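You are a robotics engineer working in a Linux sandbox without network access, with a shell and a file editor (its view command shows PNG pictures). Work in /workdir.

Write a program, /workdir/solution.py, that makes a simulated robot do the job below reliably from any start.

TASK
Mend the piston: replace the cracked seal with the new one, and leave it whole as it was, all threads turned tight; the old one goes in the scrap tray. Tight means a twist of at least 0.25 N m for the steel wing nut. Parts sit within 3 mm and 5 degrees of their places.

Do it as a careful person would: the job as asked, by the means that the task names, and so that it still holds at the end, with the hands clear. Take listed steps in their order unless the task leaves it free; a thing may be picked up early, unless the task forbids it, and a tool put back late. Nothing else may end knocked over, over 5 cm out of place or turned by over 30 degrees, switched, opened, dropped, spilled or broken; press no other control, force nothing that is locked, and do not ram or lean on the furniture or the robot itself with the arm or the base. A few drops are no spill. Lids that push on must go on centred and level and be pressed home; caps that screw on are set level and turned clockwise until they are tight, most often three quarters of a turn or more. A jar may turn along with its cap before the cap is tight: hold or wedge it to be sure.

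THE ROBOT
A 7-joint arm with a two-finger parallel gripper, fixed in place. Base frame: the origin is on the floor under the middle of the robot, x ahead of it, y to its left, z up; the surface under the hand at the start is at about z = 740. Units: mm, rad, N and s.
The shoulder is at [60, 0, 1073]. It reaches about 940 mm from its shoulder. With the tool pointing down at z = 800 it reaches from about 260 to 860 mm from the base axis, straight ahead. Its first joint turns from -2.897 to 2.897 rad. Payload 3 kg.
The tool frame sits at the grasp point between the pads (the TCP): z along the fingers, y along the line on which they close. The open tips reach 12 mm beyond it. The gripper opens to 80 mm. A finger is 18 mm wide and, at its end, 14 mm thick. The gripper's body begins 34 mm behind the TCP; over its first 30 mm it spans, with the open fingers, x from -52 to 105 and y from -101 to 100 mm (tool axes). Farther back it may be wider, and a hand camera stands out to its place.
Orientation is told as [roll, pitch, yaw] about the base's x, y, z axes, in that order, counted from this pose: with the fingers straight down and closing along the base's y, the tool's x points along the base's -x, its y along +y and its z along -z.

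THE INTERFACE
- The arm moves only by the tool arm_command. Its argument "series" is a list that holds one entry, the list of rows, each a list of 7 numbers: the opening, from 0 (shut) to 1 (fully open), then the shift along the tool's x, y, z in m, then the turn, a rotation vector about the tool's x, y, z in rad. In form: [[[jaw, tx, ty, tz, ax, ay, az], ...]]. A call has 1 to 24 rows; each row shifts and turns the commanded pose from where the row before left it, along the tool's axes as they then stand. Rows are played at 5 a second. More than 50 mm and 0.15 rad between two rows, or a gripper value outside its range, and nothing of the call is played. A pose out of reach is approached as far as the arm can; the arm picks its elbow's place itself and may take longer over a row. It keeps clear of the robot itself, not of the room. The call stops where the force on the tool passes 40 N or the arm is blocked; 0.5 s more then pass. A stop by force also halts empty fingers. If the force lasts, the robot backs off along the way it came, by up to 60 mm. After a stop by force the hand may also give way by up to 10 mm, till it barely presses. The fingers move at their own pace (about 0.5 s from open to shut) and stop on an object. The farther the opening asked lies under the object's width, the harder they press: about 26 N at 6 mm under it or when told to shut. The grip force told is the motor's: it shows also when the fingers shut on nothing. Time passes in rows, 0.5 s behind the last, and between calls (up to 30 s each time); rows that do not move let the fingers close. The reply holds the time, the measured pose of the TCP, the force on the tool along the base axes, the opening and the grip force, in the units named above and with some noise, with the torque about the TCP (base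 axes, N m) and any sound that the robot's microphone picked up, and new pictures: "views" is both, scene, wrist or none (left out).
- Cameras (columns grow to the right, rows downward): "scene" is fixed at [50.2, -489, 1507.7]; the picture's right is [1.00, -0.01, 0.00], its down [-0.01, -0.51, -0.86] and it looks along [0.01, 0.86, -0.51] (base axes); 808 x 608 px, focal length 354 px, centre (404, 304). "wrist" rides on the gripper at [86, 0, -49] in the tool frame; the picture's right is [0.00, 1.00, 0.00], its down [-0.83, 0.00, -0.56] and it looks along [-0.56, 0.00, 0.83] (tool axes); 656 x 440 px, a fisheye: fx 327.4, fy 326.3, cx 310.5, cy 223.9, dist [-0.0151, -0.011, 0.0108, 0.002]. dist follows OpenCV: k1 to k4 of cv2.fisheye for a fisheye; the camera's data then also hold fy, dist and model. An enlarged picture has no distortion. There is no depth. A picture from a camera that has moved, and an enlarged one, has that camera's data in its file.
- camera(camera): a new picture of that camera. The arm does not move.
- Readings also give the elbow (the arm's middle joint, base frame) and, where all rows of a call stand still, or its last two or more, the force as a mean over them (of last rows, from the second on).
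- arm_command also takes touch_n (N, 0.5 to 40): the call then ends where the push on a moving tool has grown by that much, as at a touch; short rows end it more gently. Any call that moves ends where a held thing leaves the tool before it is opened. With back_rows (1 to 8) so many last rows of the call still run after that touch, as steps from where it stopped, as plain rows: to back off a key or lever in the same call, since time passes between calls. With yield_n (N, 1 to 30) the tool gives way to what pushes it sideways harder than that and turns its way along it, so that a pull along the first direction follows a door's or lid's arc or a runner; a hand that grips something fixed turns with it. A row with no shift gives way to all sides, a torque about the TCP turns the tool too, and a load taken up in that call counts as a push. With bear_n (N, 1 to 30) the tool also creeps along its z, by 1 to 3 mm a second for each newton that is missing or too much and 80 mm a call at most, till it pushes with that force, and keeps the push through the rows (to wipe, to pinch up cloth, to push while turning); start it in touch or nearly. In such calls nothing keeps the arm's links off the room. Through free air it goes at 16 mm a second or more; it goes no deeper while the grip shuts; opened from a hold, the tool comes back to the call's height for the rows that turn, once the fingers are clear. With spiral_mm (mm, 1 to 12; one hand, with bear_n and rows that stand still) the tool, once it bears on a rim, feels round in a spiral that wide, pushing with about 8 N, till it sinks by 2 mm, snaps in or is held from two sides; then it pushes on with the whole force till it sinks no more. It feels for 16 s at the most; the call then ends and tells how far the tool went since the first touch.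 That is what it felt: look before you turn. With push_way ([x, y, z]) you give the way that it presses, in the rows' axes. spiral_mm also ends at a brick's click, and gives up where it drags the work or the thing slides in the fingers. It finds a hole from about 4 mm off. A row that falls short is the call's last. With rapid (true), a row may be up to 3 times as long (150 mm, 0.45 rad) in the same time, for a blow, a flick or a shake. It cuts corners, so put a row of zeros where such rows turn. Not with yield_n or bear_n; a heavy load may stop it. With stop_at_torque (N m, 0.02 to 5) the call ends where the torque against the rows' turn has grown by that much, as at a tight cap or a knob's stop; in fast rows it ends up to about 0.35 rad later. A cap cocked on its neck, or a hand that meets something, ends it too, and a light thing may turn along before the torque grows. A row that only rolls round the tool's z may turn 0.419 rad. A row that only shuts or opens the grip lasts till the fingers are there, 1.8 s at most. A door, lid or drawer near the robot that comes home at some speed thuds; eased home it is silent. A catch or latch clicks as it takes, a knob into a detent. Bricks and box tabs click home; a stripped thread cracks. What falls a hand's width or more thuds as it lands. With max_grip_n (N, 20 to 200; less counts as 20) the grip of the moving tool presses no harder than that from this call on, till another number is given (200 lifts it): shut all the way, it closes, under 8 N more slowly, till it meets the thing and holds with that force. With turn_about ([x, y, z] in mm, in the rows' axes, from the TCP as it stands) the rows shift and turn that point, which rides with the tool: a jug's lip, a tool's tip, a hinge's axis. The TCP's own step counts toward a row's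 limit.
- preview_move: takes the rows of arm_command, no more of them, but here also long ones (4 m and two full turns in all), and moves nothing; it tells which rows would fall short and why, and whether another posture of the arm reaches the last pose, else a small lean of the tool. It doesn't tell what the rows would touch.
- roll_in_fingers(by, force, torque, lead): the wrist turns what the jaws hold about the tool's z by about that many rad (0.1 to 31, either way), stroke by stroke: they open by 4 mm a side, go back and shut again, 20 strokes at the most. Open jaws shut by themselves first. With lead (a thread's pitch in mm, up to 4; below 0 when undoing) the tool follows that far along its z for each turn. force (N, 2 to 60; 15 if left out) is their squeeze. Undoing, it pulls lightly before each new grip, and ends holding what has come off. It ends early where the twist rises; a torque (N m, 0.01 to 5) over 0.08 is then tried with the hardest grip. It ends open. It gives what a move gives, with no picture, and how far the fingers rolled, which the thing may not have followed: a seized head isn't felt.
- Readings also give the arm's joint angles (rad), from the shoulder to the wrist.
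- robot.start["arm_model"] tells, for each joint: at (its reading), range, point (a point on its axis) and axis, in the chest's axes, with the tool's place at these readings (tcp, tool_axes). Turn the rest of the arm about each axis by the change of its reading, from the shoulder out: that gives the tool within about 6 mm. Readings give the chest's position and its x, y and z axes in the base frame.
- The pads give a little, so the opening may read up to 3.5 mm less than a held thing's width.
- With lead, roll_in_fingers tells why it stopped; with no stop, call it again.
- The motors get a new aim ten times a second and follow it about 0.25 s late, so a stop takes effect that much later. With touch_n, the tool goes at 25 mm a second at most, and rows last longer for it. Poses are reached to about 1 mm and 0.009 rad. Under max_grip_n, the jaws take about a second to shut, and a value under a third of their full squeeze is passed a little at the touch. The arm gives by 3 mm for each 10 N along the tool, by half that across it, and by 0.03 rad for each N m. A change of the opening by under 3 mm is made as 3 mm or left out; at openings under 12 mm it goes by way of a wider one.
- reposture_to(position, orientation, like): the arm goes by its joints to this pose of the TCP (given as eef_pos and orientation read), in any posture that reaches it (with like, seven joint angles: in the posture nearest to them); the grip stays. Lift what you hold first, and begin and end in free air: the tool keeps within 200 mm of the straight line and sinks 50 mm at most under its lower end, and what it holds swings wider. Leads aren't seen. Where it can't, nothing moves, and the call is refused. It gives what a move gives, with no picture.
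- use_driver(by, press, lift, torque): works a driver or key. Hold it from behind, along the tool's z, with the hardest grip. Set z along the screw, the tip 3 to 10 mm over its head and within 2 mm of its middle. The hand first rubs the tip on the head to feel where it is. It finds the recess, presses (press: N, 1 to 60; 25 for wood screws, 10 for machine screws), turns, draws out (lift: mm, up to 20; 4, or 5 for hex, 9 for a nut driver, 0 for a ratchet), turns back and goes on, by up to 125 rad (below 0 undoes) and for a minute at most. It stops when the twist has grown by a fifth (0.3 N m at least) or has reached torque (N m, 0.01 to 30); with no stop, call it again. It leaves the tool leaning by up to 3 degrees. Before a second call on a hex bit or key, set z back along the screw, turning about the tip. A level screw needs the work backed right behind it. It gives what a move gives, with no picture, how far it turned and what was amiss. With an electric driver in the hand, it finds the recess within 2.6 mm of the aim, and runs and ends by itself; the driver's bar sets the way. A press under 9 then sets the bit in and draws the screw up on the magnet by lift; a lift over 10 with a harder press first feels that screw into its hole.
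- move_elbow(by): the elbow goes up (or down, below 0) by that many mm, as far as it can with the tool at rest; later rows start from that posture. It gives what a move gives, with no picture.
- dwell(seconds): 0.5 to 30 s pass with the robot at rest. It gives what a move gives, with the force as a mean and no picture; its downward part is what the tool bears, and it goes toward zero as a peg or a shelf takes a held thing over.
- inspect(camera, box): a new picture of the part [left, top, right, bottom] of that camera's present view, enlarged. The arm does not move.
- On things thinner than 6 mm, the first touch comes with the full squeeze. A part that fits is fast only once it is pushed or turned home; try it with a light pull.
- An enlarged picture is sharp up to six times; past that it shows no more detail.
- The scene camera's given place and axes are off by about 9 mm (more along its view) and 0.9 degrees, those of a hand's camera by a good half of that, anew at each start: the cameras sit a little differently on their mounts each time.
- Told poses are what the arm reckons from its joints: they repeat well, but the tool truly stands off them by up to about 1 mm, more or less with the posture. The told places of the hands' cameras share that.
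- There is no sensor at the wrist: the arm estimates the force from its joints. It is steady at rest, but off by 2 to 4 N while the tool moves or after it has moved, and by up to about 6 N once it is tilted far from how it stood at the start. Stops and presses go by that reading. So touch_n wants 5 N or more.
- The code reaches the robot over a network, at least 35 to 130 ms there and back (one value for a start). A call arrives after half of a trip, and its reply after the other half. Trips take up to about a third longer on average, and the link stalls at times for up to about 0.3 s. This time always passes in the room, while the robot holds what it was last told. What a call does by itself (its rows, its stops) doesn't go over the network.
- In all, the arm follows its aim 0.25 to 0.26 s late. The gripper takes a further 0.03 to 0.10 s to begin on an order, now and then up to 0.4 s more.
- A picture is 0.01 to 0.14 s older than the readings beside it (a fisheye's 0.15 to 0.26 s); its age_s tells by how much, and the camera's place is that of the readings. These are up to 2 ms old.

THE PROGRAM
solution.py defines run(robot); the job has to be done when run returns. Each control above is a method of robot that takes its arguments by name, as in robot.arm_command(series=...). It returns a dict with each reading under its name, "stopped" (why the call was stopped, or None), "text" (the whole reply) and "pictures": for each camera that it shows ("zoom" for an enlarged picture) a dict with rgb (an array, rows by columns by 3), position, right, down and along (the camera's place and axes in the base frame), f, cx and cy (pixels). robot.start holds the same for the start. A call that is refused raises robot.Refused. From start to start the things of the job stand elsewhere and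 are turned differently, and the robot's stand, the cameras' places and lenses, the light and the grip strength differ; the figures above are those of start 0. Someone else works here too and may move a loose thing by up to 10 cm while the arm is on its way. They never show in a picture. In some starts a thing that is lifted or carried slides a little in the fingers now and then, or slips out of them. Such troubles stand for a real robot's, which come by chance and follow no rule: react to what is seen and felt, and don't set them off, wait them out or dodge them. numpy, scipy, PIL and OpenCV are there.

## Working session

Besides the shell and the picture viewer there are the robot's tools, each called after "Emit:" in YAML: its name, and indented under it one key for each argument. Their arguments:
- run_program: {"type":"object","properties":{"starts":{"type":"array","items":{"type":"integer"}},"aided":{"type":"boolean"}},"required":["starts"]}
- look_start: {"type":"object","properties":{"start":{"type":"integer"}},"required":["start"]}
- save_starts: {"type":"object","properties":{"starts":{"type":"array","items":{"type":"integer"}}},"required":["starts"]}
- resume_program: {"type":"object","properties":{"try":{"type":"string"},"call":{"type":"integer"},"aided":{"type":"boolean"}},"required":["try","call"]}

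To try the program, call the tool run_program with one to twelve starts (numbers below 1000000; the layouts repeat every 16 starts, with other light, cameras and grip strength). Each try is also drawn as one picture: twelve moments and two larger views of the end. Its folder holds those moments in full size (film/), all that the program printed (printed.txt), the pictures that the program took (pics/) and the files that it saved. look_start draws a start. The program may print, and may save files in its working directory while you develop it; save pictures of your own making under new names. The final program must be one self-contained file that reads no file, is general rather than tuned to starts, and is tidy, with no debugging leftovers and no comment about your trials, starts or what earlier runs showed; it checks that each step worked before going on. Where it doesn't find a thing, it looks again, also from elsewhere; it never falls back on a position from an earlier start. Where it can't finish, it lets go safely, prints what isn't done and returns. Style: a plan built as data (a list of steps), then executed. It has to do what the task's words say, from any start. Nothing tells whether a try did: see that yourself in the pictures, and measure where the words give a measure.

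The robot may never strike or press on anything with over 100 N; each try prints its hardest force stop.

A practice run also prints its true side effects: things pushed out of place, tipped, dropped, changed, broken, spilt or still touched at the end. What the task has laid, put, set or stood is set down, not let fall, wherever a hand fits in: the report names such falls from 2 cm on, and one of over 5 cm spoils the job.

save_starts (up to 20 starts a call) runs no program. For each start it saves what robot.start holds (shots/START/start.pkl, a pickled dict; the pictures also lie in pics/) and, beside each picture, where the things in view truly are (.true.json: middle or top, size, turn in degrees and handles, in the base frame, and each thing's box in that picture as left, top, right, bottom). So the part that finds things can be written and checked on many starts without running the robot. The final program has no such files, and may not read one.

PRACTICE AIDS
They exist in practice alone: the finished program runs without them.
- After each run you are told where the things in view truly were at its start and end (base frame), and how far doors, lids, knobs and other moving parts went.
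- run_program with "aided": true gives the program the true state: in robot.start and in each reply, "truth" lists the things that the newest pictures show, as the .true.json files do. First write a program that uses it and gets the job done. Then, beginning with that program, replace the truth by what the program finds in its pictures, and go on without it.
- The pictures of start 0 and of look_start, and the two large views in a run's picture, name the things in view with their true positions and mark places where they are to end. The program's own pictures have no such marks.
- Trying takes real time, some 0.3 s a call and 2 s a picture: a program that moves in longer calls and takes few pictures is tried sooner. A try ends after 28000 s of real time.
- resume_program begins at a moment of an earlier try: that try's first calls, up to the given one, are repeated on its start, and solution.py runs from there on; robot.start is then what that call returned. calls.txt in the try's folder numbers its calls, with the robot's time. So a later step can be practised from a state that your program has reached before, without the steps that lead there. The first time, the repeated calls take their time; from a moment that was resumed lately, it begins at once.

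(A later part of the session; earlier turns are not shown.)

```bash
cd /workdir; cat src/c_vision.py src/d_arm.py
```

```text
# ---------------------------------------------------------------- pictures

SHIFT_AND_YAW = (3, 3, 3, 0, 0, 0.2)            # how far a fit may move a thing that stands upright
SHIFT_AND_TURN = (3, 3, 3, 0.1, 0.1, 0.2)       # and one that has fallen over


class View:
    """One picture of the wrist camera, with the pose that the tool had."""

    def __init__(self, picture, tool):
        self.picture, self.tool = picture, tool
        self.centre = np.array([picture["cx"], picture["cy"]])
        self.focal = np.array([picture["f"], picture.get("fy", picture["f"])])
        self.size = np.array(picture["rgb"].shape[1::-1])
        self._responses = {}

    def pixels(self, points):
        """Where points, given in the camera's frame, fall in the picture."""
        flat = points[..., :2] / np.maximum(points[..., 2:], 1e-3)
        if self.picture.get("model") == "fisheye":
            radius = np.maximum(norm(flat, axis=-1, keepdims=True), 1e-9)
            angle = np.arctan(radius)
            flat = flat / radius * angle * np.polyval([*self.picture["dist"][::-1], 1], angle ** 2)
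        return self.centre + self.focal * flat

    def shows(self, pixels, margin=4):
        return ((pixels > margin) & (pixels < self.size - 1 - margin)).all(-1)

    def project(self, points, tangents):
        """The pixels of edge points and the edges' normals in the picture."""
        pixels = self.pixels(points)
        along = unit(self.pixels(points + 0.01 * tangents) - pixels)
        return pixels, along[:, ::-1] * [-1, 1]

    @cached_property
    def slopes(self):
        tone = cv2.GaussianBlur(16 * np.sqrt(self.picture["rgb"].astype(np.float32) + 4), (0, 0), 1.3)
        return cv2.Sobel(tone, -1, 1, 0) / 8, cv2.Sobel(tone, -1, 0, 1) / 8

    @staticmethod
    def _contrast(slope_x, slope_y, nx, ny):
        """The change of colour along a normal, and a rating from 0 to 1 as an edge with that normal."""
        across = np.sqrt(((slope_x * nx + slope_y * ny) ** 2).sum(-1))
        along = np.sqrt(((slope_x * ny - slope_y * nx) ** 2).sum(-1))
        clear = np.maximum(across - 2 * along - 0.4, 0)
        return across, clear / (clear + 2)

    def response(self, slack):
        """For eight directions, how clear an edge lies within `slack` pixels of each pixel."""
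        if slack not in self._responses:
            disc = cv2.getStructuringElement(cv2.MORPH_ELLIPSE, (2 * slack + 1,) * 2)
            angles = np.arange(8, dtype=np.float32) * np.float32(np.pi / 8)
            ratings = [self._contrast(*self.slopes, np.cos(a), np.sin(a))[1] for a in angles]
            self._responses[slack] = np.pad(
                [cv2.GaussianBlur(cv2.dilate(rating, disc), (0, 0), 0.7 * slack) for rating in ratings],
                ((0, 0), (1, 1), (1, 1)))
        return self._responses[slack]

    def nearest_edges(self, pixels, normals, reach):
        """For each point, the offset along its normal to the best edge within reach, and its rating."""
        steps = np.arange(-np.ceil(reach) - 0.5, np.ceil(reach) + 0.6, 0.5)
        probe = (pixels[:, None] + steps[:, None] * normals[:, None]).astype(np.float32)
        slopes = [cv2.remap(slope, probe, None, cv2.INTER_LINEAR) for slope in self.slopes]
        across, rating = self._contrast(*slopes, normals[:, :1, None], normals[:, 1:, None])
        before, here, after = across[:, :-2], across[:, 1:-1], across[:, 2:]
        rating = rating[:, 1:-1] * ((here > before) & (here >= after))
        best = np.arange(len(pixels)), (rating * np.exp(-(steps[1:-1] / reach) ** 2)).argmax(1)
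        bend = np.minimum((before - 2 * here + after)[best], -1e-6)
        return steps[1:-1][best[1]] + np.clip(0.25 * (before - after)[best] / bend, -0.5, 0.5), rating[best]


def visible_edges(shape, pose, view, screens=()):
    """The shape's edges that the view shows, without doubles; all poses are in the camera's frame."""
    points, tangents = shape.edges(inv(pose)[:3, 3])
    seen = carry(pose, points)
    keep = view.shows(view.pixels(seen)) & (seen[:, 2] > 20)
    for body, place in [*screens, (shape, pose)]:
        keep[keep] = ~body.hides(inv(place)[:3, 3], carry(inv(place), seen[keep]))
    cells = np.round(seen[keep, :2] / seen[keep, 2:] * pose[2, 3] / (0.6 * shape.spacing))
    keep = np.flatnonzero(keep)[np.sort(np.unique(cells @ [1, 1j], return_index=True)[1])]
    return points[keep], tangents[keep]


def rate_shifts(shape, pose, view, screens, shifts, step):
    """How well the shape's edges agree with the picture under each shift (all in the camera's frame)."""
    points, tangents = visible_edges(shape, pose, view, screens)
    if len(points) < 20:
        return np.zeros(len(shifts))
    some = np.linspace(0, len(points) - 1, min(len(points), 160)).astype(int)
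    points = carry(pose, points[some])
    normals = view.project(points, tangents[some] @ pose[:3, :3].T)[1]
    direction = np.round(np.arctan2(normals[:, 1], normals[:, 0]) * 8 / np.pi).astype(int) % 8
    response = view.response(max(1, round(0.45 * step * view.focal[0] / pose[2, 3])))
    ratings = []
    for batch in np.array_split(shifts, 1 + len(shifts) // 4000):
        pixels = np.clip(view.pixels(points + batch[:, None]) + 1.5, 0, view.size + 1).astype(int)
        ratings.append(response[direction, pixels[..., 1], pixels[..., 0]].mean(1))
    return np.concatenate(ratings)


def adjust(sightings, poses, spread, reaches):
    """Find the parameters x for which the shapes lie best on the pictures' edges.

    sightings holds (shape, view, screens); poses(x) gives each shape's pose in its camera's frame;
    spread is how far each parameter may be off.  Returns x and, for each sighting, the share of
    the shape's edges that was found, which is low too where the shape is mostly hidden.
    """
    spread = np.asarray(spread, float)
    x, free = np.zeros(len(spread)), np.flatnonzero(spread)
    edges = [visible_edges(shape, pose, view, screens)
             for (shape, view, screens), pose in zip(sightings, poses(x))]
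    if min(len(points) for points, _ in edges) < 20:
        return x, np.zeros(len(sightings))
    for reach in np.repeat(reaches, 2):
        normal, pull, found = np.diag(spread[free] ** -2.0), -x[free] / spread[free] ** 2, []
        variants = [poses(x + 1e-4 * np.eye(len(x))[k]) for k in free]
        for i, pose in enumerate(poses(x)):
            (shape, view, _), (points, tangents) = sightings[i], edges[i]
            scale = view.focal[0] / pose[2, 3]
            pixels, normals = view.project(carry(pose, points), tangents @ pose[:3, :3].T)
            window = max(reach * scale, 1.5)
            offset, rating = view.nearest_edges(pixels, normals, window)
            slope = np.column_stack([((view.pixels(carry(other[i], points)) - pixels) * normals).sum(1) / 1e-4
                                     for other in variants])
            weight = rating / (1 + (2.5 * offset / window) ** 2) / (0.6 * window) ** 2
            normal += slope.T @ (weight[:, None] * slope)
            pull += slope.T @ (weight * offset)
            hits = (rating > 0.2) & (abs(offset) < max(0.3 * scale, 1.0))
            found.append(hits.sum() / max(len(hits), 0.4 * len(shape.creases[0])))
        x[free] += np.linalg.solve(normal, pull)
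    return x, np.array(found)


def match(shape, view, camera, guesses, spans, step, spread, screens=()):
    """The pose near one of the guesses that explains the view best, and the share of edges found.

    The search runs over a lattice of shifts, `spans` wide along x, y and z, and then over finer and
    finer ones round the best leads; spread is how far shift and turn may change in the last fit.
    """
    into_camera = inv(camera)
    screens = [(body, into_camera @ place) for body, place in screens]
    lattice = grid(*((span / step, 1) for span in spans))
    on_lattice = np.array(spread) * np.r_[lattice.any(0), 1, 1, 1]

    def fitted(lead, spread, reaches):
        x, found = adjust([(shape, view, screens)], lambda x: [into_camera @ nudged(lead, x)], spread, reaches)
        return nudged(lead, x), found[0]

    while True:
        leads = []
        for guess in guesses:
            ratings = rate_shifts(shape, into_camera @ guess, view, screens, step * lattice @ camera[:3, :3], step)
            for _ in range(2):
                best = ratings.argmax()
                leads.append((ratings[best], shifted(guess, step * lattice[best])))
                ratings[norm(lattice - lattice[best], axis=1) < 1.9] = -1
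        leads = [lead for _, lead in sorted(leads, key=lambda lead: -lead[0])[:max(3, len(guesses) // 4)]]
        if step < 1:
            return max((fitted(lead, spread, (0.9, 0.6, 0.4)) for lead in leads), key=lambda fit: fit[1])
        guesses = [fitted(lead, on_lattice, (1.2 * step, 0.7 * step))[0] for lead in leads]
        step /= 2.5
# ----------------------------------------------------------- arm and camera

class Arm:
    """Moves the tool to poses in the base frame and keeps track of the commanded pose."""

    def __init__(self, robot):
        self.robot, self.reading = robot, robot.start
        self.aim, self.jaws = self.tool, min(self.opening, 80.0)
        self.load = None        # the part in the fingers
        self.at_rest = True

    @property
    def tool(self):
        axes = Rotation.from_euler("xyz", self.reading["orientation"]).as_matrix()
        return frame(self.reading["eef_pos"], axes @ FINGERS_DOWN)

    @property
    def opening(self):
        return self.reading["opening"]

    def play(self, poses, **guards):
        """Go through the poses, a row each; returns whether a guard ended the move."""
        for first in range(0, len(poses), 24):
            batch = poses[first:first + 24]
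            steps = [inv(a) @ b for a, b in zip([self.aim, *batch], batch)]
            rows = [np.r_[self.jaws / 80, step[:3, 3] / 1000, turn_of(step)].round(7).tolist() for step in steps]
            self.reading = self.robot.arm_command(series=[rows], **guards)
            self.aim, self.at_rest = batch[-1], False
            stop = self.reading["stopped"] or ""
            if "row's line" in stop:
                self.aim = raised(self.aim, self.tool[2, 3] - self.aim[2, 3])
            elif stop or "out of reach" in self.reading["text"]:
                self.aim = self.tool
            self.check_load()
            if "asked" in stop:
                return True
            if stop or norm(self.tool[:3, 3] - batch[-1][:3, 3]) > 12:
                self.aim = self.tool
                raise Trouble(f"the arm was stopped ({stop})") if stop else Stuck("the arm fell short of its aim")
        return False

    def unwind(self, goal):
        """Go by the joints to a pose in free air, in a posture like the one at the start."""
        with suppress(Stuck):
            self.play([raised(self.aim, height) for height in (40, 80, 120)])
        orientation = Rotation.from_matrix(goal[:3, :3] @ FINGERS_DOWN).as_euler("xyz")
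        self.reading = self.robot.reposture_to(position=goal[:3, 3].tolist(), orientation=orientation.tolist(),
                                               like=self.robot.start["joint angles"])
        self.aim, self.at_rest = self.tool, False

    def check_load(self):
        if self.load and self.opening < self.held_at - min(6, self.held_at / 2):
            part, self.load = self.load, None
            raise Slip(part)

    def move(self, goal, pace=40.0, twist=0.14, **guards):
        return self.play(way(self.aim, goal, pace, twist), **guards)

    def feel_to(self, goal, pace=4.0, push=6.0):
        """Go straight up or down, slowly at the end; returns whether the tool met something."""
        near = raised(goal, np.clip(self.aim[2, 3] - goal[2, 3], -7.5, 7.5))
        if self.play(way(self.aim, near, pace, 0.14) + way(near, goal, 1.5, 0.14), touch_n=push):
            return True
        held_back = self.tool[2, 3] - goal[2, 3]
        if abs(held_back) > 3:
            self.play([raised(goal, held_back)])
        return abs(held_back) > 3

    def feel_for_hole(self):
        """Bear down lightly and circle till the load drops on."""
        down = self.aim[:3, :3].T @ -UP
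        self.reading = self.robot.arm_command(series=[[[self.jaws / 80, 0, 0, 0, 0, 0, 0]] * 2], bear_n=6,
                                              spiral_mm=3, push_way=down.round(4).tolist())
        self.aim, self.at_rest = self.tool, False
        self.check_load()

    def line_up(self, goal, within):
        """Come straight down to the pose, and again until the tool stands true."""
        for _ in range(4):
            self.move(raised(goal, 10), pace=25)
            self.move(goal, pace=4)
            self.aim = self.tool
            if apart(self.aim[:3, 3], goal[:3, 3]) < within:
                return

    def open(self, width):
        self.jaws, self.load = min(width, 80.0), None
        self.play([self.aim])

    def shut(self):
        self.jaws = 0.0
        self.play([self.aim] * 2)
        self.held_at = self.opening

    def settle(self):
        if not self.at_rest:
            self.reading, self.at_rest = self.robot.dwell(seconds=0.5), True
            self.check_load()

    def twist(self):
        """The mean torque on the tool about the vertical."""
        return np.mean([self.robot.dwell(seconds=0.5)["ft_torque"][2] for _ in range(6)])


class Eye:
    """The wrist camera, and where it truly sits on the tool."""

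    def __init__(self, arm):
        self.arm = arm
        picture = arm.reading["pictures"]["wrist"]
        self.lens = View(picture, arm.tool)
        axes = np.column_stack([picture[axis] for axis in ("right", "down", "along")])
        self.mount = inv(arm.tool) @ frame(picture["position"], axes)

    def camera(self, view):
        return view.tool @ self.mount

    def wide(self):
        self.arm.settle()
        return View(self.arm.robot.camera(camera="wrist")["pictures"]["wrist"], self.arm.tool)

    def close_up(self, place, radius):
        self.arm.settle()
        seen = carry(inv(self.arm.tool @ self.mount), place)
        half = int(np.clip(radius * self.lens.focal[0] / norm(seen), 55, self.lens.size.min() / 2))
        middle = np.clip(self.lens.pixels(seen), half, self.lens.size - half).astype(int)
        reply = self.arm.robot.inspect(camera="wrist", box=np.r_[middle - half, middle + half].tolist())
        return View(reply["pictures"]["zoom"], self.arm.tool)

    def measure(self, shape, guesses, search, spread, screens=()):
        """Take a close-up and fit the shape to it; returns the pose, the share of edges found and the view.

        search is how far to look sideways and in height, and in what steps; spread is how far
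        shift and turn may then change.
        """
        sideways, height, step = search
        middle, radius = shape.ball
        view = self.close_up(carry(guesses[0], middle), 1.1 * radius + sideways)
        screens = [(hand(self.arm.opening), view.tool), *screens]
        spans = sideways, sideways, height
        return *match(shape, view, self.camera(view), guesses, spans, step, spread, screens), view

    def align_on_fingers(self):
        """Find the camera's place roughly, from the open fingers."""
        self.arm.open(80)
        shape = pads(self.arm.opening)
        views = [self.close_up(carry(self.arm.tool, np.array([0, side * 48, 2])), 30) for side in (-1, 1)]
        shifts = grid((17, 1), (17, 1), (17, 1))
        ratings = sum(rate_shifts(shape, inv(self.mount), view, [], shifts, 1.0) for view in views)
        tool = shifted(inv(self.mount), shifts[ratings.argmax()])
        self.fingers = [(shape, view, []) for view in views]
        x, found = adjust(self.fingers, lambda x: [tool @ nudged(np.eye(4), x)] * 2,
                          (3, 3, 3, 0.015, 0.015, 0.015), (1.5, 1, 0.6, 0.4))
        if found.min() < 0.6:
            raise Trouble("the fingers are not clear in the picture")
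        self.mount = inv(tool @ nudged(np.eye(4), x))

    def align_on(self, shape, pose, views):
        """Fit the camera's place and the pose of a shape seen from several sides; returns that pose."""
        tool = inv(self.mount)

        def poses(x):
            moved = tool @ nudged(np.eye(4), x)
            return [moved @ inv(view.tool) @ nudged(pose, x[6:]) for view in views] + [moved] * 2

        sightings = [(shape, view, []) for view in views] + self.fingers
        x, found = adjust(sightings, poses, (2, 2, 2, 0.015, 0.015, 0, 3, 3, 3, 0, 0, 0.2),
                          (2.5, 1.5, 1, 0.6, 0.4))
        if found.min() < 0.5:
            raise Trouble("the pictures of the piston do not agree")
        self.mount = inv(poses(x)[-1])
        return nudged(pose, x[6:])
```

```bash
cd /workdir; cat src/e_bench.py src/f_scene.py
```

```text
# -------------------------------------------------------------- the bench

def tone(rgb, size):
    return np.log(cv2.medianBlur(np.ascontiguousarray(rgb), size).astype(np.float32) + 12)


def disc(radius):
    return cv2.getStructuringElement(cv2.MORPH_ELLIPSE, (2 * int(radius) + 1,) * 2)


def largest(mask):
    count, labels, stats, _ = cv2.connectedComponentsWithStats(mask.astype(np.uint8), connectivity=4)
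    return labels == (1 + stats[1:, cv2.CC_STAT_AREA].argmax() if count > 1 else -1)


def coloured(tint, colour):
    """Which of these tones, taken against the bench's grey, have the colour."""
    red, yellow = tint[..., 0] - tint[..., 1], tint[..., 1] - tint[..., 2]
    orange = (red > 0.12) & (yellow > 0.22)
    bright_red = (red > 0.65) & (yellow < 0.25)
    return {"green": red < -0.09, "red": bright_red, "orange": orange, "dull": ~orange & (red < 0.65),
            "steel": ~bright_red}[colour]


class Bench:
    """The bench top in plan, put together from wide pictures."""

    CELL = 4.0

    def __init__(self):
        self.height = 740.0
        self.cells = np.stack(np.meshgrid(np.arange(-100, 1200, self.CELL), np.arange(-1000, 1000, self.CELL),
                                          indexing="ij"), -1)
        self.bare = np.zeros(self.cells.shape[:2], bool)    # when last seen
        self.top = self.bare.astype(np.uint8)               # seen bare at any time, with the small things on it

    def places(self, cells):
        return np.concatenate([cells, np.full(cells.shape[:-1] + (1,), self.height)], -1)

    def index(self, places):
        return tuple(np.round((places[..., :2] - self.cells[0, 0]) / self.CELL).astype(int).T)

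    def take_in(self, view, camera, screens):
        """Enter what a wide picture shows, save where a screen (shape, pose) hides the bench."""
        self.eye = camera[:3, 3]
        points = self.places(self.cells)
        rays = carry(inv(camera), points)
        pixels = view.pixels(rays).astype(np.float32)
        self.seen = (view.shows(pixels) & (unit(rays)[..., 2] > 0.55)
                     & (apart(points, self.eye) < 2.0 * (self.eye[2] - self.height)))
        for shape, pose in screens:
            self.seen[self.seen] = ~shape.hides(carry(inv(pose), self.eye), carry(inv(pose), points[self.seen]), 4)
        rgb = view.picture["rgb"]
        without_joints = tone(cv2.morphologyEx(rgb, cv2.MORPH_CLOSE, disc(2)), 5)
        warmth = cv2.blur(without_joints[..., 0] - without_joints[..., 2], (3, 3))
        smooth = ((cv2.morphologyEx(without_joints, cv2.MORPH_GRADIENT, disc(1)).max(-1) < 0.075)
                  & (cv2.morphologyEx(warmth, cv2.MORPH_GRADIENT, disc(3)) < 0.085))
        plain = largest(cv2.morphologyEx(smooth.astype(np.uint8), cv2.MORPH_OPEN, disc(2)))
        self.grey = np.median(without_joints[plain], 0)
        self.tint = cv2.remap(tone(rgb, 3) - self.grey, pixels, None, cv2.INTER_LINEAR)
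        plain = cv2.remap(plain.astype(np.uint8), pixels, None, cv2.INTER_NEAREST)
        specks = cv2.morphologyEx(plain, cv2.MORPH_CLOSE, disc(2)) > 0
        self.bare[self.seen] = (specks & (np.ptp(self.tint, axis=-1) < 0.45))[self.seen]
        self.top = cv2.morphologyEx(self.top | self.bare, cv2.MORPH_CLOSE, disc(90 / self.CELL))

    def spots(self, colour, area):
        """Places where the last picture shows a patch of this colour and area on the bench or in the tray."""
        ground = self.bare | (colour == "orange") & coloured(self.tint, "red")
        mask = coloured(self.tint, colour).astype(np.uint8)
        if colour in ("dull", "steel"):
            mask = cv2.erode(mask, disc(5))
        mask = cv2.morphologyEx(mask & self.seen & ~self.bare, cv2.MORPH_CLOSE, disc(1))
        _, labels, stats, _ = cv2.connectedComponentsWithStats(mask)
        sizes = stats[:, cv2.CC_STAT_AREA] * self.CELL ** 2
        found = []
        for label in np.flatnonzero((sizes > area[0]) & (sizes < area[1])):
            patch = (labels == label).astype(np.uint8)
            around = (cv2.dilate(patch, disc(7)) > cv2.dilate(patch, disc(3))) & self.seen
            if around.any() and ground[around].mean() > 0.3 and self.top[patch > 0].mean() > 0.5:
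                place = self.places(self.cells[patch > 0].mean(0))
                found.append(place + (self.eye - place) * [1, 1, 0] * 15 / (self.eye[2] - self.height))
        return found

    def room(self):
        """For each cell, how far the bare bench reaches to all sides."""
        return cv2.distanceTransform(self.bare.astype(np.uint8), cv2.DIST_L2, 5) * self.CELL

    def fence(self):
        """Points on a wall behind the open bench top: whatever stands beyond it may be tall."""
        line = np.vstack(cv2.findContours(self.top, cv2.RETR_LIST, cv2.CHAIN_APPROX_NONE)[0])[::3, 0]
        foot = self.places(self.cells[line[:, 1], line[:, 0]])
        foot = foot[self.top[self.index(foot + 16 * unit(SHOULDER - foot))] > 0]
        return np.vstack([foot + height * UP for height in range(10, 300, 40)])


# ------------------------------------------------- finding things and room

class Scene:
    """What stands where, how to look at it and where the hand fits in."""

    def __init__(self, arm):
        self.arm, self.eye, self.bench = arm, Eye(arm), Bench()
        self.piston = None
        self.stack = [OLD_SEAL, FOLLOWER, NUT]      # the parts on the rod
        self.poses = {}                             # where things were last seen
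        self.in_hand = None                         # the load's pose in the tool frame

    # Getting about

    def rise(self):
        missing = self.bench.height + 180 - self.arm.aim[2, 3]
        if missing > 1:
            self.arm.move(raised(self.arm.aim, missing), pace=25)

    def fly(self, goal):
        """Go to the pose: up, across and down, unless it is next to the present one."""
        if apart(self.arm.aim[:3, 3], goal[:3, 3]) > 8 or norm(turn_of(inv(self.arm.aim) @ goal)) > 0.15:
            self.rise()
            above = raised(goal, max(self.bench.height + 180 - goal[2, 3], 0))
            self.arm.move(above, pace=30 if self.arm.load else 45)
        if norm(self.arm.aim - goal) > 0.01:
            self.arm.move(goal, pace=25)

    def obstacles(self, apart_from):
        """Points on the things that stand on the bench, and plumb below them."""
        bodies = [(thing.shape, pose) for thing, pose in self.poses.items()
                  if thing not in (apart_from, self.arm.load, *self.stack)]
        bodies += [(piston_with(*self.stack), self.piston), (CLAMP, self.piston)]
        points = np.vstack([carry(pose, shape.skin[::3]) for shape, pose in bodies])
        points = np.vstack([points - depth * UP for depth in range(0, 130, 16)])
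        return points[points[:, 2] > self.bench.height]

    def roomiest(self, tools, opening, apart_from=None):
        """The best of these tool poses to come down to, and the hand's clearance there."""
        tools = [tool for tool in tools if in_reach(tool) and in_reach(raised(tool, 100))
                 and carry(tool, OVERHANGS)[:, 2].min() > self.bench.height + 5]
        if not tools:
            return None, 0.0
        body = hand(opening, [CAMERA_BLOCK])
        things, fence = (points[apart(points, tools[0][:3, 3]) < 280]
                         for points in (self.obstacles(apart_from), self.bench.fence()))
        choices = []
        for tool in tools:
            place, (yaw, lean) = tool[:3, 3], yaw_and_lean(tool)
            pairs = (body, tool, things), (body, tool, fence), (WRIST, tool_pose(place, bearing(place), lean), things)
            room = min(shape.distance(carry(inv(pose), points)).min(initial=22) for shape, pose, points in pairs)
            choices.append((6 * np.sqrt(room) - 40 * norm(lean) - 2 * abs(yaw - bearing(place)), tool, room))
        return max(choices, key=lambda choice: choice[0])[1:]

    def free_spot(self):
        """A place on the bare bench, in easy reach and well clear of everything."""
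        cells, room = self.bench.cells, self.bench.room()
        for thing, pose in self.poses.items():
            if thing not in (self.arm.load, *self.stack):
                room = np.minimum(room, apart(cells, pose[:3, 3]) - thing.shape.ball[1])
        gap, radius = apart(cells, self.piston[:3, 3]), apart(cells, SHOULDER)
        merit = (np.minimum(room, 130) - 0.1 * gap - 0.6 * np.maximum(240 - gap, 0)
                 - np.maximum(abs(radius - 550) - 110, 0))
        best = np.unravel_index(merit.argmax(), merit.shape)
        if room[best] < 45:
            raise Trouble("there is no free place on the bench")
        return self.bench.places(cells[best])

    # Looking

    def vantage(self, place, back, height, yaw=0.0, lean=0.0):
        """A tool pose that far back from a place and over the bench, with the yaw from the arm's bearing."""
        angle = bearing(place)
        radius = max(apart(place, SHOULDER) - back, 350)
        return tool_pose([*(SHOULDER + radius * heading(angle))[:2], self.bench.height + height],
                         angle + yaw, -lean * heading(angle + np.pi / 2))

    def lookouts(self):
        """Poses from which the whole bench is seen."""
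        middle = bearing((self.arm.tool if self.piston is None else self.piston)[:3, 3])
        return [self.vantage(SHOULDER + radius * heading(np.clip(middle + side, -1.4, 1.4)), 0, 350, lean=lean)
                for side, radius, lean in ((0.4, 430, 0.3), (-0.4, 430, 0.3), (-0.4, 350, 0), (0.4, 350, 0),
                                           (0.2, 600, 0.1), (-0.2, 600, 0.1), (-1, 350, 0), (1, 350, 0))]

    def look_round(self, lookout=None):
        if lookout is not None:
            self.fly(lookout)
        view = self.eye.wide()
        screens = [(hand(self.arm.opening, [LOAD_BLOCK] if self.arm.load else []), view.tool)]
        if self.piston is not None:
            screens.append((piston_bounds(*self.stack), self.piston))
        self.bench.take_in(view, self.eye.camera(view), screens)

    def screens(self, apart_from):
        """What may hide a thing in a close-up."""
        screens = [(part.shape, self.poses[part]) for part in self.stack if part is not apart_from]
        screens.append((piston_with(), self.piston))
        if self.arm.load:
            screens.append((self.arm.load.shape, self.arm.tool @ self.in_hand))
        return screens

    def find_piston(self):
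        """Try each green patch on the bench for the clamp with the piston on it."""
        for lookout in [None, *self.lookouts()]:
            self.look_round(lookout)
            for spot in sorted(self.bench.spots("green", CLAMP_AREA), key=lambda spot: apart(spot, SHOULDER)):
                self.fly(self.vantage(spot, 190, 290))
                self.eye.align_on_fingers()
                self.look_round()
                spot = min(self.bench.spots("green", CLAMP_AREA), key=lambda seen: apart(seen, spot), default=spot)
                guesses = NUT.standing(spot + PLATE_OVER_BENCH * UP)
                pose, share, _ = self.eye.measure(piston_with(*self.stack), guesses, (30, 15, 3), SHIFT_AND_YAW)
                if share > 0.4:
                    return self.gauge_piston(pose)
        raise Trouble("the piston is nowhere to be seen")

    def gauge_piston(self, pose):
        """Measure the piston from several sides, which also tells the camera's true place."""
        shape, poses, views = piston_with(*self.stack), [], []
        for back, height, yaw in ((20, 200, 0), (0, 190, -1.5), (0, 190, 1.5)):
            self.bench.height = pose[2, 3] - PLATE_OVER_BENCH
            self.arm.move(self.vantage(pose[:3, 3], back, height, yaw))
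            guesses = [pose] if poses else NUT.standing(pose[:3, 3])
            pose, share, view = self.eye.measure(shape, guesses, (9, 9, 1.5), SHIFT_AND_YAW)
            if share < 0.5:
                raise Trouble("the piston is not clear in the picture")
            poses.append(pose)
            views.append(view)
        pose = frame(np.mean([seen[:3, 3] for seen in poses], 0), pose[:3, :3])
        self.piston = self.eye.align_on(shape, pose, views)
        self.bench.height = self.piston[2, 3] - PLATE_OVER_BENCH
        self.poses.update({part: self.seat(part) for part in self.stack})

    def seat(self, part):
        return raised(self.piston, part.seat)

    def see_on_rod(self, part, guesses, span, least=0.5):
        """Whether the camera shows the part on the rod, within span of the guesses' height."""
        guesses = [frame([*self.piston[:2, 3], guess[2, 3]], guess[:3, :3]) for guess in guesses]
        sideways, spread = (0, (0.3, 0.3, 2, 0, 0, 0.2)) if part is NUT else (1.5, (1, 1, 2, 0.02, 0.02, 0))
        pose, share, view = self.eye.measure(part.shape, guesses, (sideways, span, 1.5), spread, self.screens(part))
        seen = share > least and self.has_colour(part, pose, view)
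        if seen:
            self.poses[part] = pose
        return seen

    def over_seat(self, part):
        return self.poses[part][2, 3] - self.seat(part)[2, 3]

    def has_colour(self, thing, pose, view):
        """Tells the two seals apart."""
        if thing.shape is not CUP:
            return True
        wall = carry(inv(self.eye.camera(view)) @ pose, CUP.creases[0] * [0.85, 0.85, 0.5] + 5 * UP)
        pixels = view.pixels(wall)
        column, row = pixels[view.shows(pixels)].astype(int).T
        red, _, blue = (tone(view.picture["rgb"], 5)[row, column] - self.bench.grey).T
        return (np.median(red - blue) > 0.6) == (thing.colour == "orange")

    def recognise(self, thing, guesses, span, least=0.5):
        """Whether a close-up shows the thing within span of the guesses."""
        lying = fallen(guesses[0])
        search = span, 5 if lying and len(guesses) == 1 else 0, max(1.2, span / 12)
        spread = SHIFT_AND_TURN if lying else SHIFT_AND_YAW
        pose, share, view = self.eye.measure(thing.shape, guesses, search, spread, self.screens(thing))
        seen = share > least and self.has_colour(thing, pose, view)
        if seen:
            self.poses[thing] = pose
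        return seen

    def resting(self, thing, place):
        """The poses that a thing may have about a place, on the bench or in the tray: upright, then fallen."""
        place = self.bench.places(place[:2])
        if thing is TRAY:
            return [thing.standing(place)]
        by_tray = TRAY in self.poses and apart(place, self.poses[TRAY][:3, 3]) < 90
        in_tray = thing.standing(place + TRAY_FLOOR * UP) if by_tray else []
        return [thing.standing(place) + in_tray, thing.lying(place + TRAY_FLOOR / 2 * by_tray * UP)]

    def leads(self, thing):
        """Places to look for a thing: where it was, then patches of its colour, seen from more and more sides."""
        last = self.poses.get(thing, self.piston)[:3, 3]
        if thing in self.poses:
            yield last
        others = np.array([pose[:3, 3] for other, pose in self.poses.items() if other not in (thing, TRAY)])
        for looks, lookout in enumerate([None, *self.lookouts()]):
            self.look_round(lookout)
            spots = [spot for spot in self.bench.spots(thing.colour, thing.area) if apart(spot, SHOULDER) < 900]
            yield from sorted(spots, key=lambda spot: (
                apart(spot, others).min() < 30 or apart(spot, self.piston[:3, 3]) < 65, apart(spot, last)))[:3]
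            if thing is not TRAY and TRAY in self.poses and (looks > 3 or apart(last, self.poses[TRAY][:3, 3]) < 150):
                yield self.poses[TRAY][:3, 3]

    def locate(self, thing):
        """Find a loose thing and measure its pose."""
        tried = []
        for place in self.leads(thing):
            if any(apart(place, other) < 12 for other in tried):
                continue
            tried.append(place)
            for yaw in (0, 0.9) if thing is NUT else (0,):
                vantages = [self.vantage(place, back, 180, yaw) for back in range(0, 240, 30)]
                vantage, _ = self.roomiest(vantages, 80, thing)
                if vantage is not None:
                    self.fly(vantage)
                    if any(self.recognise(thing, guesses, 32, least)
                           for guesses, least in zip(self.resting(thing, place), (0.5, 0.58))):
                        return self.poses[thing]
        raise Trouble(f"the {thing.name} is nowhere to be seen")

    def check_grip(self):
        """Measure how the load sits in the fingers; it may have slid and turned between the pads."""
        part = self.arm.load
        middle, radius = part.shape.ball
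        view = self.eye.close_up(carry(self.arm.tool @ self.in_hand, middle), 1.1 * radius + 5)
        guesses = [frame(axes=turn([0, pitch, 0])) @ self.in_hand @ frame(axes=turn(yaw * UP))
                   for pitch, yaw in grid((0.6, 0.075), (0.45 if part is NUT else 0, 0.075))]
        pose, share = match(part.shape, view, self.eye.mount, guesses, (9, 0, 12), 1.5, (1, 1, 1, 0.02, 0.1, 0.15),
                            [(hand(self.arm.opening), np.eye(4))])
        if share < 0.55:
            raise Trouble(f"the {part.name} is not clear in the fingers")
        self.in_hand = pose
```

```bash
cd /workdir; cat src/g_job.py src/h_plan.py
```

```text
# ----------------------------------------------------------------- the job

LEAST_ROOM = 1.5                        # between the hand and anything but the part
LEANS = np.arange(-6, 9) * 0.06         # about the line on which the fingers close
SIDE_LEANS = [-0.38], [0.5], [-0.2, 0.25], [0]      # on a fallen part; only the first will stand the nut up
MOST_LEAN, MOST_TIP = 1.25, 0.56        # of the hand and of the part, when a fallen part is stood up
OVER_WINGS = Hold(31, 30)               # a fingertip over each wing of the fallen nut
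SWING_OPENING = 66.0                    # lets the fingers pass the nut's wings
STROKE_SWING = YAW_SWING - 0.05
BRISK, GENTLE, CREEP = 0.4, 0.131, 0.06     # turn per row
TIGHT = 0.58                            # N m as read, which leaves room for the reading's error


def yaws_at(place, along=()):
    """The hand's yaws to choose from: along these lines, or else any."""
    if len(along):
        return (np.array(along) + np.pi * np.arange(-2, 3)[:, None]).ravel()
    return bearing(place) + np.arange(-7, 14) * np.pi / 12


def biting(grips, points):
    """The grips that have some of these points well between the pads, centred on them."""
    for grip in grips:
        x, y, z = carry(inv(grip), points).T
        between = y[(abs(x) < 6) & (z < 8)]
        if len(between) > 12:
            yield grip @ frame([0, (between.min() + between.max()) / 2, 0])


class Job(Scene):
    """The steps of the repair.  Each can be begun again after trouble."""

    setbacks = 0        # troubles since the load was gripped

    def grasp(self, part, grip, hold):
        """Come down round a part and shut the fingers on it, which centres it between the pads."""
        self.arm.line_up(raised(grip, 32), within=1.0)
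        if self.arm.feel_to(grip, push=8):
            raise Trouble(f"the fingers met something on their way to the {part.name}")
        self.arm.shut()
        if not max(hold.width - 5, 0.6) < self.arm.opening < hold.width + 3:
            raise Trouble(f"the fingers did not get hold of the {part.name}")
        pose = inv(self.arm.tool) @ self.poses[part]
        squared = turn(swing(pose[:3, 2], pose[:3, 2] * [1, 0, 1])) @ pose[:3, :3]
        self.arm.load, self.in_hand = part, frame([pose[0, 3], -hold.offset, pose[2, 3]], squared)
        self.setbacks = 0

    def grips(self, pose, hold, leans):
        """The tool poses for a hold; on a fallen part the hand leans toward the part's top."""
        sideways = abs(pose[2, 2]) < 0.98
        along = [np.arctan2(pose[1, 2], pose[0, 2])] if sideways else yaw_of(pose) + np.array(hold.yaws)
        for yaw, lean in product(yaws_at(pose[:3, 3], along), leans):
            across = heading(yaw + np.pi / 2)
            place = carry(pose, hold.height * UP) + (hold.offset + hold.drag) * across
            place[2] = max(place[2], self.bench.height + 12.5 + 4 * abs(lean))
            grip = tool_pose(place, yaw, lean * across)
            if grip[:2, 2] @ pose[:2, 2] < 0.1:
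                yield grip

    def choose_grip(self, part, pose):
        """The room, the tool pose, the opening to come with and the hold: the first with room, or the roomiest."""
        if fallen(pose):
            options = product(part.side_holds, (26, 14), SIDE_LEANS[:1] if part is NUT else SIDE_LEANS)
        else:
            options = product((part.hold, *part.other_holds), (22, 10), [LEANS])
        choices = []
        for hold, spare, leans in options:
            opening = hold.width + spare + 2 * abs(hold.drag)
            grip, room = self.roomiest(self.grips(pose, hold, leans), opening, apart_from=part)
            choices.append((room, grip, opening, hold))
            if room > 7:
                break
        return max(choices, key=lambda choice: choice[0])

    def lift_out(self, part, pose):
        """Take a hemmed-in part in whatever way the hand fits, and lay it on the open bench."""
        middle, radius = carry(pose, part.shape.ball[0]), part.shape.ball[1]
        outward, opening = unit((middle - self.piston[:3, 3]) * [1, 1, 0]), 2 * radius + 8
        top = carry(pose, part.shape.skin)[:, 2].max() - middle[2]
        for out, up in sorted(product((0, 6, 12, 18), np.arange(-4, top + 4, 7)), key=sum):
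            grips = self.grips(frame(middle + out * outward), Hold(up, opening), np.arange(-6, 7) * 0.12)
            grip, room = self.roomiest(biting(grips, carry(pose, part.shape.skin)), opening, apart_from=part)
            if room > LEAST_ROOM:
                break
        else:
            raise Trouble(f"the hand does not fit in at the {part.name}")
        self.arm.open(opening)
        self.fly(raised(grip, 60))
        if self.arm.feel_to(grip, push=8):
            self.arm.move(raised(self.arm.aim, 2))
        self.arm.shut()
        if self.arm.opening < 1:
            raise Trouble(f"the fingers did not get hold of the {part.name}")
        self.arm.load, self.in_hand = part, inv(self.arm.tool) @ pose
        self.lay_down()

    def level_wings(self, pose):
        """Press both wings of the fallen nut down; resting on one, it would roll out of the grip."""
        press, room = self.roomiest(self.grips(pose, OVER_WINGS, [0]), OVER_WINGS.width, apart_from=NUT)
        if room > LEAST_ROOM:
            self.arm.open(OVER_WINGS.width)
            self.fly(raised(press, 35))
            self.arm.feel_to(raised(press, 5), push=8)
            self.rise()

    def pick_up(self, part):
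        """Take a loose part from the bench."""
        pose = self.locate(part)
        if self.choose_grip(part, pose)[0] < LEAST_ROOM:
            self.lift_out(part, pose)
            pose = self.locate(part)
        if part is NUT and abs(pose[2, 0]) > 0.2:
            self.level_wings(pose)
            pose = self.locate(part)
        room, grip, opening, hold = self.choose_grip(part, pose)
        if room < LEAST_ROOM:
            raise Trouble(f"the hand does not fit in at the {part.name}")
        self.arm.open(opening)
        self.fly(raised(grip, 42))
        if not self.recognise(part, [pose], 5):
            raise Trouble(f"the {part.name} is no longer where it was")
        self.grasp(part, shifted(grip, (self.poses[part] - pose)[:3, 3] * [1, 1, 0]), hold)
        self.rise()

    def take_off(self, part):
        """Take the topmost part off the rod."""
        if part is NUT:
            self.unscrew()
        else:
            self.arm.open(part.hold.width + 22)
            self.fly(self.vantage(self.piston[:3, 3], 0, 170))
            if not self.see_on_rod(part, [self.poses[part]], 3):
                raise Trouble(f"the {part.name} is not seen on the rod")
            place = self.poses[part][:3, 3] + part.hold.height * UP
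            self.grasp(part, tool_pose(place, bearing(place)), part.hold)
            if not self.lift_off(part, pace=4, pull=15):
                self.arm.open(part.hold.width + 22)
                raise Trouble(f"the {part.name} does not come off the rod")
        self.rise()

    def lift_off(self, part, pace, pull):
        """Draw the gripped part up till it is clear of the rod; returns whether it came."""
        start, self.arm.load = self.arm.aim, part
        self.stack.remove(part)
        if self.arm.feel_to(raised(start, self.piston[2, 3] + ROD_TOP + 6 - self.foot_height()), pace, pull):
            self.arm.load = None
            self.stack.append(part)
            self.arm.feel_to(start)
        return self.arm.load is part

    def hold(self, part):
        if self.arm.load is not part:
            (self.take_off if part in self.stack else self.pick_up)(part)
        self.check_grip()

    def placing(self, place, yaw, tip=0.0):
        """The tool pose, with this yaw, that stands the load on a place: upright, or tipped to lessen the lean."""
        lean = yaw_and_lean(inv(self.in_hand))[1]
        tool = self.arm.load.shape.stood_on(place, turn(-tip * unit(lean))) @ inv(self.in_hand)
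        return spun(tool, place, yaw - yaw_and_lean(tool)[0])

    def foot_height(self):
        return self.arm.load.shape.lowest(self.arm.tool @ self.in_hand)

    def bring_over(self, place):
        """Bring the load over a place; returns the tip and the gap that the hand's room calls for there."""
        lean = norm(yaw_and_lean(inv(self.in_hand))[1])
        options = product(np.arange(max(lean - MOST_LEAN, 0), lean + 0.01, 0.06), (0, 9, 18))
        for tip, gap in sorted(options, key=lambda option: (max(option[0], MOST_TIP), option[1])):
            goals = [self.placing(place + gap * UP, yaw, tip) for yaw in yaws_at(place)]
            goal, room = self.roomiest(goals, self.arm.opening + 10)
            if room > 2:
                self.fly(raised(goal, 40))
                self.check_grip()
                return tip, gap
        raise Trouble(f"the hand does not fit in where the {self.arm.load.name} is to go")

    def set_down(self, place, tip, gap):
        """Lower the load onto the place below it and let go; if it is tipped, it settles on its foot."""
        part = self.arm.load
        goal = self.placing(place + gap * UP, yaw_and_lean(self.arm.aim)[0], tip)
        if norm(turn_of(inv(self.arm.aim) @ goal)) > 0.1:
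            raise Trouble(f"the {part.name} has turned in the fingers")
        self.arm.feel_to(raised(goal, -4))
        if self.foot_height() > place[2] + gap + 3:
            raise Trouble(f"the {part.name} did not come down where it should")
        self.poses[part] = frame(place)
        self.arm.open(self.arm.opening + 10)
        self.arm.move(raised(self.arm.aim, 45), pace=12)
        if not self.recognise(part, part.standing(place), 6 + 12 * tip):
            raise Trouble(f"the {part.name} does not stand where it was put")

    def checked_spot(self):
        """A free place that a fresh look from above shows to be bare still."""
        for _ in range(3):
            spot = self.free_spot()
            self.fly(self.vantage(spot, 0, 200))
            self.look_round()
            if self.bench.room()[self.bench.index(spot)] > 60:
                return spot
        return self.free_spot()

    def lay_down(self):
        """Lower the load onto the open bench by feel and let go; if it lies, its top is toward the robot."""
        self.rise()
        spot = self.checked_spot()
        lows = [tool_pose(spot + 12.5 * UP, yaw) for yaw in yaws_at(spot)]
        low, room = self.roomiest([low for low in lows if (low @ self.in_hand)[:3, 2] @ heading(bearing(spot)) < 0.2], 80)
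        if room < LEAST_ROOM:
            raise Trouble("the hand does not fit in at the free place")
        self.fly(raised(low, 60))
        self.arm.feel_to(low)
        self.poses[self.arm.load] = frame(spot)
        self.arm.open(80)
        self.rise()

    def set_aside(self, part):
        self.hold(part)
        spot = self.checked_spot()
        self.set_down(spot, *self.bring_over(spot))

    def hold_square(self, part):
        """Have the part straight between the fingers, if need be by setting it down and taking it again."""
        self.hold(part)
        twisted = part is NUT and abs(self.in_hand[1, 0]) > 0.6
        if twisted or abs(self.in_hand[1, 3]) > 5 or self.in_hand[2, 2] > -np.cos(0.14):
            self.set_aside(part)
            self.hold(part)

    def scrap(self, part):
        self.hold_square(part)
        tray = self.locate(TRAY)
        tip, gap = self.bring_over(tray[:3, 3] + TRAY_FLOOR * UP)
        if not self.recognise(TRAY, [tray], 5, least=0.42):
            raise Trouble("the tray is no longer where it was")
        self.set_down(self.poses[TRAY][:3, 3] + TRAY_FLOOR * UP, tip, gap)

    def put_on(self, part):
        """Bring a part over the rod, slide it down and let go; the nut goes as far as its thread."""
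        self.hold_square(part)
        top = self.piston[:3, 3] + ROD_TOP * UP
        yaws = yaws_at(top, [yaw_of(self.piston) + WING_LEAD] if part is NUT else ())
        goal, _ = self.roomiest([self.placing(top + 40 * UP, yaw) for yaw in yaws], self.arm.opening)
        if goal is None:
            raise Trouble("the rod is out of reach")
        yaw = yaw_and_lean(goal)[0]
        self.fly(goal)
        for _ in range(3):
            self.arm.line_up(self.placing(top + 6 * UP, yaw), within=0.4)
            self.check_grip()
            if apart((self.arm.tool @ self.in_hand)[:3, 3], top) < 0.6:
                break
        rest = self.seat(part)[:3, 3] + (THREAD_LENGTH if part is NUT else 0) * UP
        self.arm.feel_to(self.placing(rest - 4 * UP, yaw), pace=3)
        if self.foot_height() > top[2] - 2:
            self.arm.feel_for_hole()
        if self.foot_height() > rest[2] + 2.5:
            raise Trouble(f"the {part.name} did not go down the rod")
        self.poses[part] = self.arm.tool @ self.in_hand
        self.stack.append(part)
        self.arm.open(SWING_OPENING if part is NUT else part.hold.width + 22)

    def seated(self, part):
        """Whether a look shows the part on the rod, as far down as it slides."""
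        if part not in self.stack:
            return False
        if part is NUT:
            return self.over_nut() < THREAD_LENGTH + 2
        self.fly(self.vantage(self.piston[:3, 3], 0, 160))
        if not self.see_on_rod(part, [self.poses[part]], 4):
            raise Trouble(f"the {part.name} is not seen on the rod")
        return abs(self.over_seat(part)) < 2

    def fit(self, part):
        if not self.seated(part):
            self.put_on(part)
            if not self.seated(part):
                raise Trouble(f"the {part.name} is not on its seat")

    # The wing nut

    def over_nut(self):
        """Open the fingers and measure the wings' heading; returns how far the nut stands over its seat."""
        if self.arm.jaws != SWING_OPENING:
            self.arm.open(SWING_OPENING)
        if apart(self.arm.aim[:3, 3], self.piston[:3, 3]) > 5:
            self.fly(self.vantage(self.piston[:3, 3], 0, 180))
        if not (self.see_on_rod(NUT, [self.poses[NUT]], 1.5, least=0.7)
                or self.see_on_rod(NUT, NUT.standing(self.seat(NUT)[:3, 3] + 5 * UP), 9)):
            raise Trouble("the wing nut is not seen on the rod")
        return self.over_seat(NUT)

    def grip_nut(self, sense):
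        """Grip the hub to undo the nut (sense 1) or to do it up (-1); returns the angle for one stroke."""
        place = np.r_[self.piston[:2, 3], self.poses[NUT][2, 3] + NUT.hold.height]
        first = bearing(place) + MID_YAW - sense * STROKE_SWING
        used = sense * (yaw_of(self.poses[NUT]) - first) % np.pi
        grip = tool_pose(place, first + sense * used)
        if norm(self.arm.aim[:3, 3] - place) < 5 and norm(yaw_and_lean(self.arm.aim)[1]) < 0.05:
            level = tool_pose(place, yaw_and_lean(self.arm.aim)[0])
            self.arm.play([level, *way(level, grip, 40, BRISK)])
            self.arm.shut()
        else:
            self.fly(raised(grip, 42))
            self.grasp(NUT, grip, NUT.hold)
        self.arm.load, self.in_hand = None, inv(grip) @ self.poses[NUT]
        return sense * min(np.pi, 2 * STROKE_SWING - used)

    def turn_nut(self, angle, twist, **guards):
        """Turn the gripped nut along its thread; returns whether a guard ended the turn."""
        goal = raised(spun(self.arm.aim, self.piston[:3, 3], angle), THREAD_PITCH * angle / (2 * np.pi))
        stopped = self.arm.move(goal, twist=twist, **guards)
        self.poses[NUT] = self.arm.aim @ self.in_hand
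        return stopped

    def unscrew(self):
        """Undo the nut till a light pull lifts it; it is then in the fingers."""
        for _ in range(24):
            height = self.over_nut()
            stroke = self.grip_nut(1)
            near_end = height > THREAD_LENGTH - 1.2
            if near_end and self.lift_off(NUT, pace=1.5, pull=8):
                return
            self.turn_nut(stroke, GENTLE if near_end or height < 0.5 else BRISK, stop_at_torque=0.9)
        raise Trouble("the wing nut does not come loose")

    def turn_home(self):
        """Turn on in small steps; the pads slip round the hub till the wings bear on the fingers."""
        for _ in range(22):
            if not in_reach(spun(self.arm.aim, self.piston[:3, 3], -CREEP)):
                break
            self.turn_nut(-CREEP, GENTLE)
            if self.arm.reading["ft_torque"][2] > TIGHT - 0.15 and self.arm.twist() > TIGHT:
                return True
        return False

    def tighten(self):
        """Run the nut down to its seat and turn it till the twist is there."""
        for _ in range(30):
            near_seat = self.over_nut() < 2
            stopped = self.turn_nut(self.grip_nut(-1), GENTLE if near_seat else BRISK, stop_at_torque=0.4)
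            if stopped and near_seat and self.turn_home():
                self.arm.open(SWING_OPENING)
                return
        raise Trouble("the wing nut does not get tight")

    # Before and after

    def survey(self):
        for lookout in self.lookouts()[:2]:
            self.look_round(lookout)

    def inspect_tray(self):
        """See that the cracked seal is still in the tray, or put it there."""
        seal = self.locate(OLD_SEAL)
        if (abs((inv(self.locate(TRAY)) @ seal)[:2, 3]) > 45).any():
            self.scrap(OLD_SEAL)

    def inspect_piston(self):
        self.fly(self.vantage(self.piston[:3, 3], 0, 180))
        if abs(self.over_nut()) > 1.5:
            raise Trouble("the wing nut is not down on the follower")

    def stand_clear(self):
        self.fly(self.vantage(self.piston[:3, 3], 250, 330))

    def recover(self, trouble):
        """Free the hand and lift it clear, ready for another go; a lost part may have slid down the rod."""
        place = self.arm.tool[:3, 3]
        if isinstance(trouble, Slip):
            self.poses[trouble.part] = frame(self.bench.places(place[:2]))
        if self.arm.load is None and self.arm.jaws == 0:
            self.arm.open(self.arm.opening + 25)
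        if isinstance(trouble, Stuck):
            self.arm.unwind(self.vantage(place, 100, 330))
        self.rise()
        self.setbacks += 1
        if self.arm.load and self.setbacks > 2:
            self.lay_down()
        elif self.arm.load:
            yaw = wrap(yaw_and_lean(self.arm.aim)[0] - bearing(place) + 0.8, 2.0)
            self.fly(self.vantage(place, 40, 200, yaw))
        if isinstance(trouble, Slip) and apart(place, self.piston[:3, 3]) < 60:
            part = trouble.part
            self.arm.open(80)
            self.fly(self.vantage(self.piston[:3, 3], 0, 190))
            if self.see_on_rod(part, part.standing(self.piston[:3, 3] + 24 * UP), 26):
                self.stack.append(part)

    def let_go(self):
        if self.arm.load:
            self.lay_down()
        self.rise()


@dataclass(frozen=True)
class Step:
    what: str
    action: callable
    things: tuple = ()


PLAN = [
    Step("find the piston", Job.find_piston),
    Step("look over the bench", Job.survey),
    Step("find the new seal", Job.locate, (NEW_SEAL,)),
    Step("find the scrap tray", Job.locate, (TRAY,)),
    Step("undo the wing nut and set it aside", Job.set_aside, (NUT,)),
    Step("take off the follower and set it aside", Job.set_aside, (FOLLOWER,)),
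    Step("put the cracked seal in the scrap tray", Job.scrap, (OLD_SEAL,)),
    Step("put the new seal on the rod", Job.fit, (NEW_SEAL,)),
    Step("put the follower back", Job.fit, (FOLLOWER,)),
    Step("put the wing nut back", Job.fit, (NUT,)),
    Step("turn the wing nut tight", Job.tighten),
    Step("check the piston", Job.inspect_piston),
    Step("check the scrap tray", Job.inspect_tray),
    Step("stand clear", Job.stand_clear),
]


def attempt(job, action, things=(), goes=12):
    """Do a step, beginning it again after trouble; returns the last trouble if it never went through."""
    trouble = None
    for _ in range(goes):
        try:
            if trouble:
                job.recover(trouble)
            action(job, *things)
            return None
        except (Trouble, job.arm.robot.Refused) as error:
            trouble = error
            print(f"Trouble: {trouble}.")
    return trouble


def run(robot):
    job = Job(Arm(robot))
    for number, step in enumerate(PLAN):
        trouble = attempt(job, step.action, step.things)
        if trouble:
            attempt(job, Job.recover, (trouble,), goes=2)
            attempt(job, Job.let_go, goes=3)
            print("Not done:", "; ".join(left.what for left in PLAN[number:]) + ".")
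            return
    print("The piston has its new seal, and the cracked one is in the scrap tray.")
```

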